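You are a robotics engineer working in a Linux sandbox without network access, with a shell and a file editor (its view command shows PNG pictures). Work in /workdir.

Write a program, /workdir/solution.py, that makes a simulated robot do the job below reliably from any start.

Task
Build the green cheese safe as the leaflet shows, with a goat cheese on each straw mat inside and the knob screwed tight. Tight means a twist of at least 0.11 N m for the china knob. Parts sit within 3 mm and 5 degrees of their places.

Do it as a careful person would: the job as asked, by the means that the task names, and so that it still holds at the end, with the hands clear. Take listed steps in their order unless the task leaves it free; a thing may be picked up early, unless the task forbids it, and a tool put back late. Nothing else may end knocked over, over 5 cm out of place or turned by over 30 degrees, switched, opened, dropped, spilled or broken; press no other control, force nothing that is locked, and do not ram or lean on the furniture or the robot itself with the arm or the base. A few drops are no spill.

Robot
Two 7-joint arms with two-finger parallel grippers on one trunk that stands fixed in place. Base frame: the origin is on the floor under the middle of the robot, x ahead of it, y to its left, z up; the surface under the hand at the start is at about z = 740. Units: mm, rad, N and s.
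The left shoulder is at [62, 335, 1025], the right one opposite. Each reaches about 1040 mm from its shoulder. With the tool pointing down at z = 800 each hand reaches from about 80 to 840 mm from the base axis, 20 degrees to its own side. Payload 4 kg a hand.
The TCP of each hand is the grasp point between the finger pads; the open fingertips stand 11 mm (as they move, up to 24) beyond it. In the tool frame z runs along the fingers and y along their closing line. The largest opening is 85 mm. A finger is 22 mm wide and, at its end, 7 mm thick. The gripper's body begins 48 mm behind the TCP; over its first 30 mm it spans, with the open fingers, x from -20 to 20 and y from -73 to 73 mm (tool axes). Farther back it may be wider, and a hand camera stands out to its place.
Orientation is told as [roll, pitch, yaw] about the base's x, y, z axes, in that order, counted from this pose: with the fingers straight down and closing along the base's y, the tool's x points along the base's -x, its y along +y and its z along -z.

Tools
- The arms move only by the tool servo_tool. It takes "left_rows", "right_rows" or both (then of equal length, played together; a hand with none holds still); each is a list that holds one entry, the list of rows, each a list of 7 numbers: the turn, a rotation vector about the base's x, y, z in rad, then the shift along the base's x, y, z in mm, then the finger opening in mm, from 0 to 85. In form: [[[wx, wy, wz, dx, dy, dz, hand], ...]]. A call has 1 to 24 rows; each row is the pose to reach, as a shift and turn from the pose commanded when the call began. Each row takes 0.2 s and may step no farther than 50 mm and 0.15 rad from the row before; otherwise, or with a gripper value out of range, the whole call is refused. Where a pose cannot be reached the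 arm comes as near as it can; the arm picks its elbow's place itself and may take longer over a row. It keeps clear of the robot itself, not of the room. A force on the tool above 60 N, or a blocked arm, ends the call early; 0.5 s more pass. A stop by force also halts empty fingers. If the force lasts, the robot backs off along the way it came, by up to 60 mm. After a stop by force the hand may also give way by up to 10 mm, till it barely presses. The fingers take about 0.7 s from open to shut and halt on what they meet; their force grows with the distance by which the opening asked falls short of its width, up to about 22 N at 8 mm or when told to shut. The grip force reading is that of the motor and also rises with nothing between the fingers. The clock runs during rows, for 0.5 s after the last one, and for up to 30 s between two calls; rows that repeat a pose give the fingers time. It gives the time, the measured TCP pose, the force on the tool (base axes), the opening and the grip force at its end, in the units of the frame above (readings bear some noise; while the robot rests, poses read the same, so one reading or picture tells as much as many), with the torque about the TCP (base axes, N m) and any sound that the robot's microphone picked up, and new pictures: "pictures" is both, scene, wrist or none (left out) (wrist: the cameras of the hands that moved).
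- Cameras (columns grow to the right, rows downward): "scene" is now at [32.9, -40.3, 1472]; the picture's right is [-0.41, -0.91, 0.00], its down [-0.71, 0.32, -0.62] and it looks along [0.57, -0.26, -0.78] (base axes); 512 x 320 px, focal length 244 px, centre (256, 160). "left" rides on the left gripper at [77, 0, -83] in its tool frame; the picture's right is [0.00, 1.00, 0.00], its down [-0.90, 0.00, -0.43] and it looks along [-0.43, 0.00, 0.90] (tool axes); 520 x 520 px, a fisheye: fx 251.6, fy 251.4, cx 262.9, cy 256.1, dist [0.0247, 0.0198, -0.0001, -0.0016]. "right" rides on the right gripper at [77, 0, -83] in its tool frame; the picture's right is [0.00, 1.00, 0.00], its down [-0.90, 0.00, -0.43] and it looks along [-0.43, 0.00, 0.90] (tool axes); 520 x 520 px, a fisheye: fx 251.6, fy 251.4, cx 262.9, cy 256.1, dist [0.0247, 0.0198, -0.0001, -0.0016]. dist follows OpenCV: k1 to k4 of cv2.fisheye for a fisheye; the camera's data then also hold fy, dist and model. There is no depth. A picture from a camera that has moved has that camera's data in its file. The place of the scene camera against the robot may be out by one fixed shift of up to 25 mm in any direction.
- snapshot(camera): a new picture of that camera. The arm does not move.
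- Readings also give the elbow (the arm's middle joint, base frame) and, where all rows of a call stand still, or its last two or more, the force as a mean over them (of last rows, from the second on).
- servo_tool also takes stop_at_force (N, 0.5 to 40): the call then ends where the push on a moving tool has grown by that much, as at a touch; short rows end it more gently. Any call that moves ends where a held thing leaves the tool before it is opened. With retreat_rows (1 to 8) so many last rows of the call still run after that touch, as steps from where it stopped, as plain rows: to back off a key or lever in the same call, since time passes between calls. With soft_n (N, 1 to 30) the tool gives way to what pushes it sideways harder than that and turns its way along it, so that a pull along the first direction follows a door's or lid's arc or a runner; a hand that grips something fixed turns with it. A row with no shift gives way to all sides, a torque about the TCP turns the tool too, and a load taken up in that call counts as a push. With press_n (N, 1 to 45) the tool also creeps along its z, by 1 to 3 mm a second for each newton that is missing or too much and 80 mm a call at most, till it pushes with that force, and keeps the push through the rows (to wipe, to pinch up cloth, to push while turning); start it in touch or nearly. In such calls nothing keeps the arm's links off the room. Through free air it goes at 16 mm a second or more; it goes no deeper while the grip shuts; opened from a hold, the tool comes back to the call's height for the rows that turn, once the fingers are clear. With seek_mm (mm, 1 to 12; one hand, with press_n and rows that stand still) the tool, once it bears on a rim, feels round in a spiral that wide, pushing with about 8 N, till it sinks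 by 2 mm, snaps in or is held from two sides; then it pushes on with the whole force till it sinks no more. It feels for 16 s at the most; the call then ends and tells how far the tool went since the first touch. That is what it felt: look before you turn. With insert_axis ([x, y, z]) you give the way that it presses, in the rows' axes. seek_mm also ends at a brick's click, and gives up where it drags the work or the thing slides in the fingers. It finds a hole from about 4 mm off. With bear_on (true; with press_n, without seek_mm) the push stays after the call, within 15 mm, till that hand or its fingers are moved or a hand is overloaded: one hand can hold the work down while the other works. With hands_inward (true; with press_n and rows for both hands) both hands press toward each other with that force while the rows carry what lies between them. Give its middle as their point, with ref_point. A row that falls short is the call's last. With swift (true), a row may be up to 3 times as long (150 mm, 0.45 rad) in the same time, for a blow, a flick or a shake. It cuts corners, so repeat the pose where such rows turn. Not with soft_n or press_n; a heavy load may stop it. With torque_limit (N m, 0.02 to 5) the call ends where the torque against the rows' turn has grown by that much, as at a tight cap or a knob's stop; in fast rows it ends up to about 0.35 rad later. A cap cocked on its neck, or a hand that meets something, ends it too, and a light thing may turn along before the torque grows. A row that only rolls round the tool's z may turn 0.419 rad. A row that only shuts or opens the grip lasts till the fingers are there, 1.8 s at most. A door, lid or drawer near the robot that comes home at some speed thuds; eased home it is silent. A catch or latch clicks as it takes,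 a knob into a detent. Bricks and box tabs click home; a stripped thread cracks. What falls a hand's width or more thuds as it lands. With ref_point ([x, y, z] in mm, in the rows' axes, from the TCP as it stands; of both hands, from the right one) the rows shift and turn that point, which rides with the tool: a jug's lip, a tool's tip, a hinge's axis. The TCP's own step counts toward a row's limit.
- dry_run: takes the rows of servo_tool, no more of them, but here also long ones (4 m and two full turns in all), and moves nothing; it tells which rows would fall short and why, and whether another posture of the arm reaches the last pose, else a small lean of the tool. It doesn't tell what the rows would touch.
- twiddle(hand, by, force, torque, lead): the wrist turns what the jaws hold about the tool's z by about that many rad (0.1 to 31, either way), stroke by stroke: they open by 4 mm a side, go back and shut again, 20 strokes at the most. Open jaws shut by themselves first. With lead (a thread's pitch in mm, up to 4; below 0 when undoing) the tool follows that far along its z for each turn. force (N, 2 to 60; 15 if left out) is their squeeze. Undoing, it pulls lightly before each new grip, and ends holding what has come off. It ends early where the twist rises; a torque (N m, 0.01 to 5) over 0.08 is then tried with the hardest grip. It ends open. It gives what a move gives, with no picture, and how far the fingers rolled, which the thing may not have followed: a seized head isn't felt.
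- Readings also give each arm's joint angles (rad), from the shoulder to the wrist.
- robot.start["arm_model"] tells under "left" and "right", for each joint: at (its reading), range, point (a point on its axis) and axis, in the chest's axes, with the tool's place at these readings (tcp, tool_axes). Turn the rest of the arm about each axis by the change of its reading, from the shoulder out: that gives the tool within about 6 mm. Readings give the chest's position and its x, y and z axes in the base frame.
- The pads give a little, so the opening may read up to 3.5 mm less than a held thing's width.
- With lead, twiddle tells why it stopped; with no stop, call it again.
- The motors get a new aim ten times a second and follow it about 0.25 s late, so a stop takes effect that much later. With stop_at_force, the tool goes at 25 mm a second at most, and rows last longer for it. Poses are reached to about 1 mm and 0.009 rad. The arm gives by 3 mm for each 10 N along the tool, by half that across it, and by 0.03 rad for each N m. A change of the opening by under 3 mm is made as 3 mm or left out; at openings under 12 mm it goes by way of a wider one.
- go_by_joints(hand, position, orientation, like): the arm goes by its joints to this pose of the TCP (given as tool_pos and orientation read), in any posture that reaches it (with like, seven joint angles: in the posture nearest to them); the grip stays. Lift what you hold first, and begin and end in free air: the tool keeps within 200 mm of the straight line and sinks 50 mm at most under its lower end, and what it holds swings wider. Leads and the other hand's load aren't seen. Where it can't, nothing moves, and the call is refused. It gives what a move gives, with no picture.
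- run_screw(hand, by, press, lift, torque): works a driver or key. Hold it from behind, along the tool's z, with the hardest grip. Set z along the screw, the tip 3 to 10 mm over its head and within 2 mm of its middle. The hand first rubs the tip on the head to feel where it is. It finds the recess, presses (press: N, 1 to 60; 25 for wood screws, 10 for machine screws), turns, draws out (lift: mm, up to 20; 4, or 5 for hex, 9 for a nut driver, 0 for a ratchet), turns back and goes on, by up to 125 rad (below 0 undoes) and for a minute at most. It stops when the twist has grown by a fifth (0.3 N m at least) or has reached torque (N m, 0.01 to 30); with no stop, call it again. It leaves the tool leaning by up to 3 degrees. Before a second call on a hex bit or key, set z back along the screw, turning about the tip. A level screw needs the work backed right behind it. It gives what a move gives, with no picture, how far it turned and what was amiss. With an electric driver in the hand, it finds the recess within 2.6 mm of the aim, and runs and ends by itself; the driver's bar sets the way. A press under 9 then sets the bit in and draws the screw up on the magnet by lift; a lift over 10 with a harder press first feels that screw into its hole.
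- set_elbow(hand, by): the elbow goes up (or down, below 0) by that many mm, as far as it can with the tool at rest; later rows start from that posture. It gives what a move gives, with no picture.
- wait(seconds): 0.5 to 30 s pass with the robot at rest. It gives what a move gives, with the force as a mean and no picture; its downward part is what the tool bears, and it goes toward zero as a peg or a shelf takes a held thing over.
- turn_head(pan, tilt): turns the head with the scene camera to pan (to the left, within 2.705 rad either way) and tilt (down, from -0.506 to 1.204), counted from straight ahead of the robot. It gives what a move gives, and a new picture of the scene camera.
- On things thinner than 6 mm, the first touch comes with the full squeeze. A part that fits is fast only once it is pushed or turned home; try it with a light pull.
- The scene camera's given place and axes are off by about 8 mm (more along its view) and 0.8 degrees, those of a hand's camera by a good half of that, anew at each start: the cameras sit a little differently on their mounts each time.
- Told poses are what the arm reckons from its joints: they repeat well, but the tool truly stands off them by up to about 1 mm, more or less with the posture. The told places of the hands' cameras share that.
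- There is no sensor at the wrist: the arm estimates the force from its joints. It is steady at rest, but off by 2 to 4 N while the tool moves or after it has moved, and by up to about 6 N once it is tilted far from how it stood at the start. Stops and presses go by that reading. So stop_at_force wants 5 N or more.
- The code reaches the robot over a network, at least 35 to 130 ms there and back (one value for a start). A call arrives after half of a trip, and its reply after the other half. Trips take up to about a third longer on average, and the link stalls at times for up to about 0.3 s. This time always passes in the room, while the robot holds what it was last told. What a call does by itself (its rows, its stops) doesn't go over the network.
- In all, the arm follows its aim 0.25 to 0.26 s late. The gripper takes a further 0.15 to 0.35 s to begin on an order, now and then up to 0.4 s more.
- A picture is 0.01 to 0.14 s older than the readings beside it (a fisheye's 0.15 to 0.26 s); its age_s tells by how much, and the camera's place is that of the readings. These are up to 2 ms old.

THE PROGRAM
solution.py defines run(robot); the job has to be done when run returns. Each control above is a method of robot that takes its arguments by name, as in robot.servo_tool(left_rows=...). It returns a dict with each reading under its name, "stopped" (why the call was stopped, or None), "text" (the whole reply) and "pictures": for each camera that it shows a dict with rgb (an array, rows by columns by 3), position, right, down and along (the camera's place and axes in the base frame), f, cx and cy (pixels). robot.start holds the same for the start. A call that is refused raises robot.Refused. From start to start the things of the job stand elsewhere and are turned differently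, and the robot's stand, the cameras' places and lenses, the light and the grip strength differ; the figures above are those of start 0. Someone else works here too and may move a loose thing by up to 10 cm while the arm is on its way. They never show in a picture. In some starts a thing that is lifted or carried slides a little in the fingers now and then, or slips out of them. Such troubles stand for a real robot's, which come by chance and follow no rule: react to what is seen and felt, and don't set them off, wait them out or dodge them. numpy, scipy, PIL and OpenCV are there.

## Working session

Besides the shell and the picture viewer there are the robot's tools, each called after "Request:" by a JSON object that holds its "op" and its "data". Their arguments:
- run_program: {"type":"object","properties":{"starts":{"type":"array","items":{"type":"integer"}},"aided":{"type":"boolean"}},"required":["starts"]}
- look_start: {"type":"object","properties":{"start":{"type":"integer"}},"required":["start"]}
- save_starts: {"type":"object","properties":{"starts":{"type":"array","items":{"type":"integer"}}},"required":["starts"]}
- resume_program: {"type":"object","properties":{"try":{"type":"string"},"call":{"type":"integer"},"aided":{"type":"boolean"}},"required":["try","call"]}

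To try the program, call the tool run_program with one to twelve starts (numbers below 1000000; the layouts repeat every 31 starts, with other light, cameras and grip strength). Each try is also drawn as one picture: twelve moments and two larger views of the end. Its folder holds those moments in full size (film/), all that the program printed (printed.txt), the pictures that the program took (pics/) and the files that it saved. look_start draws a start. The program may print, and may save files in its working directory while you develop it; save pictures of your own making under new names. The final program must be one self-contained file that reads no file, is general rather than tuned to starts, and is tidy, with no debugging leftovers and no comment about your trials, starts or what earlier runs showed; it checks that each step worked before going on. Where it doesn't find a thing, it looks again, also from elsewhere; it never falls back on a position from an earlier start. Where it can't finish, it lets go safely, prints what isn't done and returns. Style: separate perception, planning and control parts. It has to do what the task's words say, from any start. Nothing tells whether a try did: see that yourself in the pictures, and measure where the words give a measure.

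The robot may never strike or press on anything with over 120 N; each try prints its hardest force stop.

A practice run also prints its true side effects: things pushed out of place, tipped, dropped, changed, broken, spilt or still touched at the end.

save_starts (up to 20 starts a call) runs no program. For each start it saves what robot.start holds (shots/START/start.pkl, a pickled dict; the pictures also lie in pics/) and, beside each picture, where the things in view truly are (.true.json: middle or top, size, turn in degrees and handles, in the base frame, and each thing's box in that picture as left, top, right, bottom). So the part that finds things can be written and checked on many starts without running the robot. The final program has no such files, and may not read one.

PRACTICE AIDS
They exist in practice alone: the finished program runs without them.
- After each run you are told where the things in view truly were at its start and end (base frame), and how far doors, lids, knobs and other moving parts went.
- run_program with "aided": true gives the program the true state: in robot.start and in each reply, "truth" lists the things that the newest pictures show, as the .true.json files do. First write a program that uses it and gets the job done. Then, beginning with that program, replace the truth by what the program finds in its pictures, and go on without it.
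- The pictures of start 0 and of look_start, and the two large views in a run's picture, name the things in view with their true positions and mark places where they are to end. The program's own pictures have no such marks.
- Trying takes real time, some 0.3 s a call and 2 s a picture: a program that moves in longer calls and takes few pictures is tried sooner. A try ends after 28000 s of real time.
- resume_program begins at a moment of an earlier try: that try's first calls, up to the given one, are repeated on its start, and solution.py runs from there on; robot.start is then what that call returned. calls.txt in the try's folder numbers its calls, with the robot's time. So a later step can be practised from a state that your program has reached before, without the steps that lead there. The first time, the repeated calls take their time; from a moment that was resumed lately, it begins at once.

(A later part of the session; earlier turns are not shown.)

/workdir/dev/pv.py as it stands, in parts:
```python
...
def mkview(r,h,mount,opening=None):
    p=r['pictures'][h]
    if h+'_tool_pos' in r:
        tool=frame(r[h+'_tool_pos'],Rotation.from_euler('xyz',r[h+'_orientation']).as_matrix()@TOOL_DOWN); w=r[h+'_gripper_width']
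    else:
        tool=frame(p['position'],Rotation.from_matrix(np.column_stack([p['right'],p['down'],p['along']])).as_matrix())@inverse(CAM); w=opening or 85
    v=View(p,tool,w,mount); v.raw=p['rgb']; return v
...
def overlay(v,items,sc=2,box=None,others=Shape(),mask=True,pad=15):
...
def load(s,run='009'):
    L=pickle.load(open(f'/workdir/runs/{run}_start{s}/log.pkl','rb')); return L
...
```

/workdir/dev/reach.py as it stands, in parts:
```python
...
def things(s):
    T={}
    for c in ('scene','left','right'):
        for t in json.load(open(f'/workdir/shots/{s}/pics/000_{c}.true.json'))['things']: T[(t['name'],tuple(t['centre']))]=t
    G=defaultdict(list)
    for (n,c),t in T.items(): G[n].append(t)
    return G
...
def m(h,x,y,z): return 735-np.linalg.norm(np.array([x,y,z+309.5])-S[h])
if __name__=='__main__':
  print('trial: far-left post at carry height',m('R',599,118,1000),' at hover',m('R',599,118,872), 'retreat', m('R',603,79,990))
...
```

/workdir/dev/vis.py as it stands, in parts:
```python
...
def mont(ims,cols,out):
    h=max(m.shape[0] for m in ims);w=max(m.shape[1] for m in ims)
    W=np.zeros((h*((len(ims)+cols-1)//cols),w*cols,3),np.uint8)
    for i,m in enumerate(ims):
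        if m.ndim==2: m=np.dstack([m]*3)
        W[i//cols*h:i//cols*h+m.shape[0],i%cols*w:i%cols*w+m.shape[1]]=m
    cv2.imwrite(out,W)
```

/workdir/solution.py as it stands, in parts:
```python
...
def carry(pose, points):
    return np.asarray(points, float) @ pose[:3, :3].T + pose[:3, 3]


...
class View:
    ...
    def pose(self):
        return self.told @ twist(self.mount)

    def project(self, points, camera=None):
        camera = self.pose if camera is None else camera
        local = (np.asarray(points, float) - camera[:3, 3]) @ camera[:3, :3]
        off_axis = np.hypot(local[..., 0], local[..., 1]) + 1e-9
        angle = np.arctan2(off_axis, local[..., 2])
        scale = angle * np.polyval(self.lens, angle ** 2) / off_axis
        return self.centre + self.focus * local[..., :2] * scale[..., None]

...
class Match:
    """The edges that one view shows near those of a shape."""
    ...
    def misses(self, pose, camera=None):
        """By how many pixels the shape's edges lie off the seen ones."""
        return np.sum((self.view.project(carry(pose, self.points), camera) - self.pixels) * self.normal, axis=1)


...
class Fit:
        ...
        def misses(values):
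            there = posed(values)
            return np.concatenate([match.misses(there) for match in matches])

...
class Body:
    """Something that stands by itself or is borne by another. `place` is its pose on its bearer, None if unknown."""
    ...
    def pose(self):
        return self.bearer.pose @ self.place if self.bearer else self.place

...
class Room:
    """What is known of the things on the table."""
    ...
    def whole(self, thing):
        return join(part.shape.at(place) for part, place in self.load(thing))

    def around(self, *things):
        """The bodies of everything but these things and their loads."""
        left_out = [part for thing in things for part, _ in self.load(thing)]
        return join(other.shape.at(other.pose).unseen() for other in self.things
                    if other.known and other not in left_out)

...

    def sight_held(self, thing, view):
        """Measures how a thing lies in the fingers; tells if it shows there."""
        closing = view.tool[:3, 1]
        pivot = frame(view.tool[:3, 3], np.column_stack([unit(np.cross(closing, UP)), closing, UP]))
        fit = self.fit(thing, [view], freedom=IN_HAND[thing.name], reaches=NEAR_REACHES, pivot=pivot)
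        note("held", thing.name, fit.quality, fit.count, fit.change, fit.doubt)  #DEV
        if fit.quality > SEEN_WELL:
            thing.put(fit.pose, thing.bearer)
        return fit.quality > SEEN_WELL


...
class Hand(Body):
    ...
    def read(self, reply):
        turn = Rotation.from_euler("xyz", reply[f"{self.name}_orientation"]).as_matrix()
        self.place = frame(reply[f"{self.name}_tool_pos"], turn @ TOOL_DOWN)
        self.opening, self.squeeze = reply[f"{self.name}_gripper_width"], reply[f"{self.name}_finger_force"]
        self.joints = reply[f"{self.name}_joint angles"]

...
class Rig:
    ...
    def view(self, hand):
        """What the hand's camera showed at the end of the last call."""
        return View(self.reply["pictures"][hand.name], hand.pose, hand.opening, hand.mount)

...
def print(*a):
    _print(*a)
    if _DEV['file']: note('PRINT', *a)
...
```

```bash
cd /workdir; cut -c1-220 runs/010_start67/notes.txt | grep -v -e ' update ' -e ' grooves ' | head -120; grep -h -e calibrate -e unwound runs/010_*/notes.txt
```

```text
5 14s calibrate 10 [1.55 0.033 -3.86 0.001 0.001 -0.007] [0.23 0.30 0.16] 0.96
5 14s calibrate 7 [-0.45 -2.69 1.82 -0.007 -0.003 0.005] [0.32 0.50 0.33] 0.94
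5 14s search rack [[0.77 1365 512.0 -198.0] [0.52 1319 522.0 -239.0] [0.48 1373 502.0 -157.0] [0.30 1304 480.0 -206.0] [0.32 1391 538.0 -191.0]]
5 14s search holder [[0.66 1591 663.0 -180.0] [0.49 1471 658.0 -238.0] [0.51 1528 667.0 -122.0] [0.29 1411 669.0 -64.0] [0.20 1398 703.0 -196.0]]
5 14s search leaflet [[0.69 643 733.0 1.00] [0.54 588 736.0 65.0] [0.55 540 732.0 -31.0] [0.41 622 739.0 144.0] [0.57 579 735.0 39.0]]
5 14s search cheese [[0.83 179 652.0 317.0] [0.88 133 833.0 282.0] [0.25 126 622.0 -644.0] [0.21 130 679.0 -638.0] [0.17 188 663.0 217.0]]
5 14s search cheese [[0.83 179 652.0 317.0] [0.25 126 622.0 -644.0] [0.21 130 679.0 -638.0] [0.17 188 663.0 217.0] [0.24 135 679.0 -489.0]]
5 14s search knob [[0.68 164 672.0 218.0] [0.16 42 918.0 689.0] [0.080 21 1046.0 578.0] [0.000 23 1038.0 660.0] [0.17 146 556.0 -488.0]]
5 14s survey [] <roof 504,285,768 err -1.5,0.4,0.5 y0 t0> <floor 587,48,754 err -0.6,1.0,0.0 y-0 t0> <rack 512,-198,752 err 0.0,1.3,0.0 y1 t0> <holder 663,-180,750 err -0.2,1.8,0.0 y0 t0> <leaflet 829,-3,872 err 0.9,1.8,
6 14s dry left 11 ok
6 14s move cheese left 1.02 0.000 [608.5 25.1 768.0]
8 31s sight cheese 0.95 30 [0.21 0.39 0.011] [0.24 0.25 0.41]
8 31s grasp cheese <cheese 652,318,756 err -0.9,0.6,0.0 t0>
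10 36s pinch 48.2 49.2 2.20
10 36s gripped 49.2 2.20
12 41s held cheese 0.46 20 [0.028 0.74 0.53 -0.001] [0.49 0.34 0.71 0.010]
12 41s PRINT Looking again: the cheese does not show in the hand
16 52s survey [] <roof 504,287,768 err -2.3,1.9,0.5 y1 t0> <floor 588,49,754 err -0.2,1.7,0.0 y-0 t0> <rack 512,-198,752 err -0.1,1.3,0.0 y1 t0> <holder 663,-180,750 err -0.4,1.7,0.0 y0 t0> <leaflet 830,-3,872 err 1.9,2.
19 62s held cheese 0.55 20 [-0.43 0.65 0.59 -0.001] [0.48 0.38 0.54 0.010]
19 62s sight floor 0.99 100 [-0.16 -1.03 -0.090 0.001 0.000 -0.004] [0.10 0.097 0.15 0.002 0.002 0.001]
19 62s line up cheese [-1.21 1.01 15.2] [0.002 0.001 0.007] <cheese 608,26,799 err -1.2,0.1,1.1 t0>
20 63s lowered [0.48 -0.23 0.69] [0.30 0.30 0.60]
22 66s sight floor 0.89 147 [-0.075 0.000 0.18 0.000 0.001 0.000] [0.10 0.10 0.16 0.002 0.002 0.001]
22 66s settle cheese 0.67 30 [0.75 0.50 -0.19] [0.30 0.27 0.44]
22 66s check cheese True 0.90 <cheese 609,25,784 err 0.4,1.2,0.0 t0>
23 66s dry left 13 ok
23 66s move cheese left 9.51 12.0 [566.6 70.6 768.0]
25 74s sight cheese 0.96 30 [-1.54 -4.75 0.069] [0.24 0.19 0.42]
25 74s grasp cheese <cheese 833,283,756 err -1.2,0.7,0.0 t0>
27 78s pinch 48.2 49.5 1.20
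28 82s pinch 47.7 49.2 10.2
29 83s pinch 48.2 49.2 3.20
29 83s gripped 49.2 3.20
31 90s held cheese 0.49 20 [0.32 -0.59 -0.34 -0.000] [0.37 0.30 0.94 0.010]
31 90s PRINT Looking again: the cheese does not show in the hand
35 101s survey [] <roof 503,287,768 err -2.7,2.0,0.5 y1 t0> <floor 588,49,754 err -0.3,2.2,0.0 y-0 t0> <rack 512,-198,752 err -0.3,1.5,0.0 y1 t0> <holder 663,-180,750 err -0.5,1.9,0.0 y0 t0> <leaflet 830,-3,872 err 1.8,2
37 110s held cheese 0.57 20 [-0.59 0.84 -0.18 -0.000] [0.39 0.30 0.66 0.010]
37 110s sight floor 0.92 71 [0.21 -1.67 -0.080 0.000 -0.000 -0.005] [0.12 0.16 0.27 0.002 0.002 0.002]
37 110s line up cheese [0.52 -2.87 14.7] [0.002 0.006 0.008] <cheese 566,73,799 err -0.2,0.1,-0.4 t0>
38 111s lowered [-0.62 -0.30 0.38] [2.10 -1.00 1.20]
40 114s sight floor 0.80 151 [-0.35 0.093 -0.16 -0.000 0.000 -0.000] [0.12 0.14 0.20 0.002 0.002 0.002]
40 114s settle cheese 0.62 30 [0.59 0.64 -0.18] [0.28 0.25 0.46]
40 114s check cheese True 0.87 <cheese 567,71,784 err 0.1,0.2,0.0 t0>
41 114s dry right 10 ok
41 114s move post right 1.25 0.000 [516.6 -17.4 768.0]
43 122s sight holder 0.85 247 [0.80 -0.23 0.26 0.000 0.002 0.000] [0.11 0.17 0.28 0.002 0.001 0.001]
43 122s settle post 0.89 53 [0.007 -0.20 -0.027 0.000] [0.13 0.32 0.44 0.009]
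43 122s grasp post <post 656,-267,810 err -0.1,1.8,0.0 y0 t0>
45 127s gripped 26.0 36.8
47 132s held post 0.68 35 [-0.55 0.20 -1.78 -0.000 -0.022 -0.000] [1.09 0.15 0.99 0.002 0.015 0.005]
47 132s sight floor 0.84 183 [0.80 1.24 0.23 -0.000 -0.000 0.004] [0.11 0.10 0.19 0.002 0.002 0.002]
47 132s line up post [-1.39 -2.79 17.4] [-0.021 0.007 -0.003] <post 517,-18,836 err 0.6,0.9,-1.4 y1 t0>
48 134s stopped stopped in row 7 (right hand): the force on the tool changed by as much as was asked; the commanded pose now lies on the row's line, as far along as the tool got
49 136s lowered [0.24 -0.79 -1.57] [1.10 -2.70 2.40]
51 138s sight floor 0.83 231 [-0.24 0.47 0.33 0.000 0.002 0.001] [0.12 0.12 0.23 0.002 0.001 0.002]
51 138s settle post 0.88 53 [0.13 -0.078 -0.042 -0.001] [0.13 0.31 0.44 0.009]
51 138s check post True 0.15 <post 518,-16,818 err -0.4,1.9,0.0 y-0 t0>
51 138s pull [-79.9 3.13 0.000] 56.3
52 140s sight floor 0.85 231 [0.20 -0.093 0.13 0.000 0.002 -0.000] [0.11 0.11 0.21 0.002 0.001 0.001]
52 140s settle post 0.87 53 [0.10 -0.22 -0.097 0.001] [0.13 0.32 0.43 0.009]
52 140s grasp post <post 518,-16,818 err -0.1,1.6,0.0 y-0 t0>
54 145s gripped 26.0 37.1
57 152s sight floor 0.79 231 [1.77 -3.67 0.18 0.000 0.001 -0.048] [0.12 0.12 0.23 0.002 0.001 0.002]
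58 152s dry right 10 ok
58 152s move post right 3.16 0.000 [581.9 110.2 768.0]
59 155s sight holder 0.87 210 [-0.16 -0.081 -0.25 0.000 0.001 -0.000] [0.13 0.19 0.32 0.002 0.001 0.001]
59 155s settle post 0.88 49 [0.008 -0.062 -0.18 -0.002] [0.13 0.34 0.45 0.009]
59 155s grasp post <post 666,-152,810 err -0.3,1.4,0.0 y-0 t0>
61 160s gripped 26.0 36.8
63 166s held post 0.42 33 [0.99 0.22 0.11 -0.000 0.003 -0.000] [0.92 0.28 0.96 0.003 0.008 0.005]
63 166s PRINT Looking again: the post does not show in the hand
68 180s search knob [[0.51 77 675.0 217.0] [0.58 15 875.0 -613.0] [0.81 11 691.0 -467.0] [0.17 43 918.0 689.0]]
71 188s search knob [[0.70 167 672.0 218.0] [0.52 33 682.0 -465.0] [0.61 19 661.0 -464.0] [0.16 60 1001.0 683.0]]
71 188s survey [] <roof 504,286,768 err -1.6,0.5,0.5 y0 t0> <floor 508,47,754 err -1.2,1.2,0.0 y-0 t0> <rack 511,-198,752 err -1.2,1.0,0.0 y0 t0> <holder 661,-181,750> <leaflet 828,-4,872 err 0.4,0.5,-1.0 y0 t0> <knob 67
74 199s held post 0.71 34 [1.09 0.37 -0.21 -0.001 0.005 0.000] [0.74 0.16 0.76 0.002 0.007 0.005]
74 199s sight floor 0.72 106 [0.052 -0.88 0.031 0.001 0.000 0.016] [0.23 0.24 0.36 0.002 0.002 0.003]
74 199s line up post [0.28 0.76 19.6] [0.003 -0.000 -0.015] <post 580,108,838 err -1.6,0.2,-0.3 y-0 t0>
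75 201s lowered [-1.03 0.060 -0.27] [0.10 -1.50 5.50]
77 204s sight floor 0.79 203 [0.088 1.11 0.37 -0.000 0.002 -0.011] [0.21 0.16 0.31 0.001 0.001 0.002]
77 204s settle post 0.90 53 [-0.13 -0.000 -0.23 0.002] [0.31 0.13 0.43 0.009]
77 204s check post True 0.13 <post 581,109,818 err -1.6,1.3,0.0 y0 t0>
78 204s dry right 12 ok
78 204s move post right 1.40 0.000 [446.0 121.0 768.0]
80 211s sight holder 0.70 168 [1.42 0.90 0.001 -0.000 0.001 0.002] [0.15 0.17 0.28 0.001 0.001 0.002]
80 211s settle post 0.92 53 [0.22 0.008 -0.048 -0.000] [0.32 0.13 0.43 0.009]
80 211s grasp post <post 670,-93,810 err -0.9,1.7,0.0 y0 t0>
82 216s gripped 26.0 37.3
84 221s held post 0.61 34 [0.11 0.60 0.18 -0.001 0.001 -0.000] [0.90 0.22 1.02 0.003 0.008 0.005]
84 221s sight floor 0.67 138 [0.35 0.71 0.079 0.000 -0.003 0.001] [0.16 0.22 0.29 0.002 0.002 0.002]
84 221s line up post [0.43 -0.070 20.4] [-0.000 0.006 -0.001] <post 446,121,838 err -0.6,1.2,0.4 y0 t1>
85 223s lowered [-0.70 0.62 0.34] [0.40 -0.60 4.70]
87 226s sight floor 0.76 271 [-0.041 -0.15 0.26 -0.002 -0.000 -0.003] [0.17 0.14 0.22 0.001 0.001 0.001]
87 226s settle post 0.88 53 [0.34 0.063 0.021 0.003] [0.32 0.13 0.43 0.008]
87 226s check post True 0.35 <post 447,122,818 err -1.1,1.8,0.0 y0 t0>
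88 226s dry right 11 ok
88 226s move post right 2.25 0.000 [570.0 -25.8 768.0]
89 230s sight holder 0.95 123 [1.04 -0.14 -0.14 0.000 0.001 0.002] [0.12 0.23 0.39 0.002 0.001 0.002]
89 230s settle post 0.93 49 [0.045 -0.27 -0.19 -0.001] [0.13 0.36 0.44 0.009]
89 230s grasp post <post 661,-209,810 err 0.1,1.7,0.0 y0 t0>
91 235s gripped 26.0 37.0
93 240s held post 0.69 35 [0.60 0.51 -0.30 -0.001 -0.001 -0.000] [0.80 0.20 0.74 0.003 0.009 0.005]
93 240s sight floor 0.73 238 [-0.25 0.39 0.31 -0.002 -0.001 -0.001] [0.10 0.12 0.17 0.001 0.001 0.001]
93 240s line up post [0.28 -0.35 19.0] [-0.000 -0.001 0.003] <post 570,-25,838 err -0.0,1.8,-0.4 y0 t0>
94 242s lowered [0.072 -0.76 -0.86] [1.30 1.50 2.20]
96 245s sight floor 0.78 321 [-0.15 -0.29 0.25 -0.002 -0.001 0.000] [0.11 0.12 0.18 0.001 0.001 0.001]
96 245s settle post 0.86 53 [0.15 -0.15 -0.064 -0.001] [0.31 0.13 0.43 0.009]
96 245s check post True 0.22 <post 570,-26,818 err -1.3,1.1,0.0 y-0 t0>
97 245s dry left 12 left hand would fall short: row 5, 6, 7, 8, 9, 10 (row 5: the arm would meet the other arm; short by 151.0 mm and 0.052 rad; another posture of the arm reaches the last pose)
98 245s dry left 12 left hand would fall short: row 4, 5, 6, 7, 8, 9, 10 (row 4: the arm would meet the other arm; short by 32.0 mm and 0.0 rad; another posture of the arm reaches the last pose)
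99 245s dry right 9 ok
99 245s move panel right 0.59 0.000 [513.9 115.8 768.0]
100 248s sight rack 0.81 213 [1.59 0.13 -0.19 0.000 -0.001 -0.000] [0.14 0.14 0.15 0.001 0.002 0.001]
100 248s settle panel 0.68 59 [-0.073 0.18 -0.22 0.001] [0.59 0.17 0.45 0.002]
100 248s grasp panel <panel 498,-136,794 err -0.4,1.6,0.5 y1 t0>
102 252s gripped 6.00 35.5
104 257s held panel 0.40 50 [-1.84 1.02 1.17 -0.000 0.002 0.000] [0.35 0.087 0.71 0.003 0.006 0.002]
104 257s PRINT Looking again: the panel does not show in the hand
109 270s survey [] <roof 504,285,768 err -1.7,0.5,0.5 y0 t0> <floor 508,47,754 err -1.2,1.4,0.0 y-0 t0> <rack 511,-198,752 err -1.2,1.1,0.0 y1 t0> <holder 661,-181,750> <leaflet 828,-4,872 err 0.5,0.6,-1.0 y0 t0> <knob 6
112 279s held panel 0.014 52 [-0.84 0.52 -0.016 0.000 0.023 0.000] [2.42 0.66 1.50 0.003 0.030 0.005]
112 279s PRINT Looking again: the panel does not show in the hand
2 19s unwound right [-0.83 0.24 -0.67 1.66 0.15 1.29 2.88] None
7 34s calibrate 8 [-1.81 3.16 -7.36 0.003 -0.005 0.003] [0.26 0.40 0.27] 0.93
7 34s calibrate 9 [1.82 -1.33 2.83 0.001 -0.007 0.000] [0.22 0.43 0.20] 0.98
5 14s calibrate 10 [0.068 0.90 7.03 -0.001 0.016 -0.003] [0.24 0.33 0.16] 0.97
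5 14s calibrate 7 [2.37 -4.17 -4.43 0.002 0.003 0.000] [0.32 0.51 0.31] 0.90
5 14s calibrate 10 [0.62 -0.29 1.19 -0.003 0.007 0.012] [0.28 0.34 0.23] 0.93
5 14s calibrate 9 [1.82 2.14 -2.61 -0.001 -0.005 -0.008] [0.29 0.34 0.25] 0.95
5 14s calibrate 10 [1.55 0.033 -3.86 0.001 0.001 -0.007] [0.23 0.30 0.16] 0.96
5 14s calibrate 7 [-0.45 -2.69 1.82 -0.007 -0.003 0.005] [0.32 0.50 0.33] 0.94
5 13s calibrate 10 [3.22 -3.53 1.83 -0.007 0.000 -0.005] [0.23 0.35 0.17] 0.96
5 13s calibrate 8 [4.75 -1.96 -0.13 0.012 0.006 0.004] [0.24 0.40 0.27] 0.94
5 14s calibrate 10 [-0.56 3.07 1.13 -0.001 -0.005 -0.000] [0.25 0.35 0.18] 0.91
5 14s calibrate 8 [-3.18 2.89 -6.86 -0.001 0.001 0.001] [0.31 0.39 0.33] 0.90
5 14s calibrate 10 [2.48 1.05 -0.96 -0.004 -0.007 -0.004] [0.27 0.34 0.22] 0.93
5 14s calibrate 9 [4.64 -1.29 2.81 -0.000 0.001 -0.004] [0.30 0.33 0.26] 0.92
5 14s calibrate 10 [4.66 0.37 6.88 -0.011 -0.001 0.003] [0.27 0.31 0.20] 0.92
5 14s calibrate 6 [-3.38 1.04 0.95 -0.005 -0.006 -0.004] [0.49 0.44 0.44] 0.90
```

```bash
cd /workdir/dev; cat > rp.py <<'E'
"""Replays a run with its own solution.py; collects every near fit (kind, view, shape, start pose, others, result)."""
import sys,pickle,os,types,io,contextlib
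import numpy as np
def records(run):
    with open(f'/workdir/runs/{run}/log.pk','rb') as f:
        while True:
            try: yield pickle.load(f)
            except EOFError: return
class End(BaseException): pass
class Fake:
    class Refused(Exception): pass
    def __init__(s,run,g): s.it=records(run); s.start=next(s.it)[2]; s.g=g; s.last=s.start
    def __getattr__(s,name):
        def call(**a):
            try: n,args,r=next(s.it)
            except StopIteration: raise End()
            assert n==name,(n,name)
            s.g['_DEV']['n']+=1
            if isinstance(r,str): raise s.Refused(r)
            s.g['_DEV']['t']=r.get('time_s',0)
            if r.get('truth'): s.g['_DEV']['truth']=r['truth']
            s.last=r; return r
        return call
def collect(run):
    g={'__name__':'sol'}; exec(compile(open(f'/workdir/runs/{run}/solution.py').read(),'sol','exec'),g); out=[]; fk=Fake(run,g); R=g['Room']
    def state(room): return [(t.name,None if t.bearer is None else room.things.index(t.bearer) if t.bearer in room.things else ('hand',t.bearer.name,t.bearer.pose.copy()),None if t.place is None else t.place.copy(),t.built) for t in room.things]
    def wrapm(name):
        f=getattr(R,name)
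        def w(self,thing,view,*a,**k):
            hand=[h for h in('left','right') if h in fk.last.get('pictures',{}) and np.allclose(fk.last['pictures'][h]['position'],view.told[:3,3])][0]
            e=dict(kind=name,run=run,n=g['_DEV']['n'],thing=self.things.index(thing),name=thing.name,state=state(self),args=a,hand=hand,mount=view.mount.copy(),reply={k:v for k,v in fk.last.items()})
            r=f(self,thing,view,*a,**k); e['result']=r; out.append(e); return r
        setattr(R,name,w)
    for m in('sight','settle','sight_held'): wrapm(m)
    try:
        with contextlib.redirect_stdout(io.StringIO()): g['_run'](fk)
    except End: pass
    except Exception as e: print('replay ended',repr(e))
    pickle.dump(out,open(f'/workdir/runs/{run}/fits.pk','wb')); return out
if __name__=='__main__':
    for r in sys.argv[1:]: print(r,len(collect(r)),flush=True)
E
cat >> pv.py <<'E'
def fits(*runs):
    return [e for r in runs for d in sorted(glob.glob(f'/workdir/runs/{r}')) if os.path.exists(d+'/fits.pk') for e in pickle.load(open(d+'/fits.pk','rb'))]
def scene(e):
    R=Room()
    for t,(n,b,p,built) in zip(R.things,e['state']):
        t.place,t.built=p,built; t.bearer=None if b is None else R.things[b] if isinstance(b,int) else Body(b[1],None,b[2])
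    return R,R.things[e['thing']],mkview(e['reply'],e['hand'],e['mount'])
def label(im,s,size=400):
    k=size/max(im.shape[:2]); im=cv2.resize(im,None,fx=k,fy=k,interpolation=cv2.INTER_AREA)
    for i,l in enumerate(s.split('\n')): cv2.putText(im,l,(4,14+15*i),0,.45,(0,0,0),3); cv2.putText(im,l,(4,14+15*i),0,.45,(0,255,255),1)
    return im
def matchpic(v,shape,pose,others,sc=3,pad=25):
    im=overlay(v,[],sc=sc)[::-1,::-1].copy(); m=Match(v,shape,pose,others,2)
    if not len(m.points): return im[::-1,::-1].copy()
    P=v.project(carry(pose,m.points)); good=m.weight*np.exp(-.5*m.misses(pose)**2)
    for p,g,o in zip(P,good,m.outline): cv2.circle(im,tuple(((p+.5)*sc-.5).round().astype(int)),3 if o else 2,((0,200,0) if g>.6 else (0,220,255) if g>.3 else (0,0,255)) if o else (255,0,0),-1)
    b=np.clip(np.r_[P.min(0)-pad,P.max(0)+pad],0,520).astype(int)*sc
    return im[b[1]:b[3],b[0]:b[2]][::-1,::-1].copy()
E
export OMP_NUM_THREADS=1 OPENBLAS_NUM_THREADS=1; ls ../runs | grep ^010 | xargs -P2 -n1 python3 rp.py
cat > t17.py <<'E'
from pv import *
import pv
kind,name=sys.argv[1:3]; ims=[]; seen={}
for e in fits(*sys.argv[3:]):
    if e['kind']!=kind or e['name']!=name: continue
    seen[e['run']]=seen.get(e['run'],0)+1
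    if seen[e['run']]>int(os.environ.get('N',3)): continue
    R,t,v=scene(e); N=[]; pv.note=lambda *a:N.append(a)
    r=getattr(R,kind)(t,v,*e['args']); a=N[-1]
    tt=t.root if kind=='sight' else t
    ims.append(label(matchpic(v,R.whole(tt),tt.pose,R.around(tt)),'%s #%d q%.2f n%d\n%s'%(e['run'][4:],e['n'],a[2],a[3],a[4].round(2)),330))
mont(ims[:24],6,'/workdir/v/a.png')
E
python3 t17.py sight_held cheese '010_*'; cp ../v/a.png ../v/b.png; python3 t17.py settle cheese '010_*'; cp ../v/a.png ../v/c.png;  python3 t17.py sight cheese '010_*'
```

```text
010_start62 13
010_start63 18
010_start64 13
010_start67 52
010_start70 31
010_start76 13
010_start82 49
010_start89 23
```

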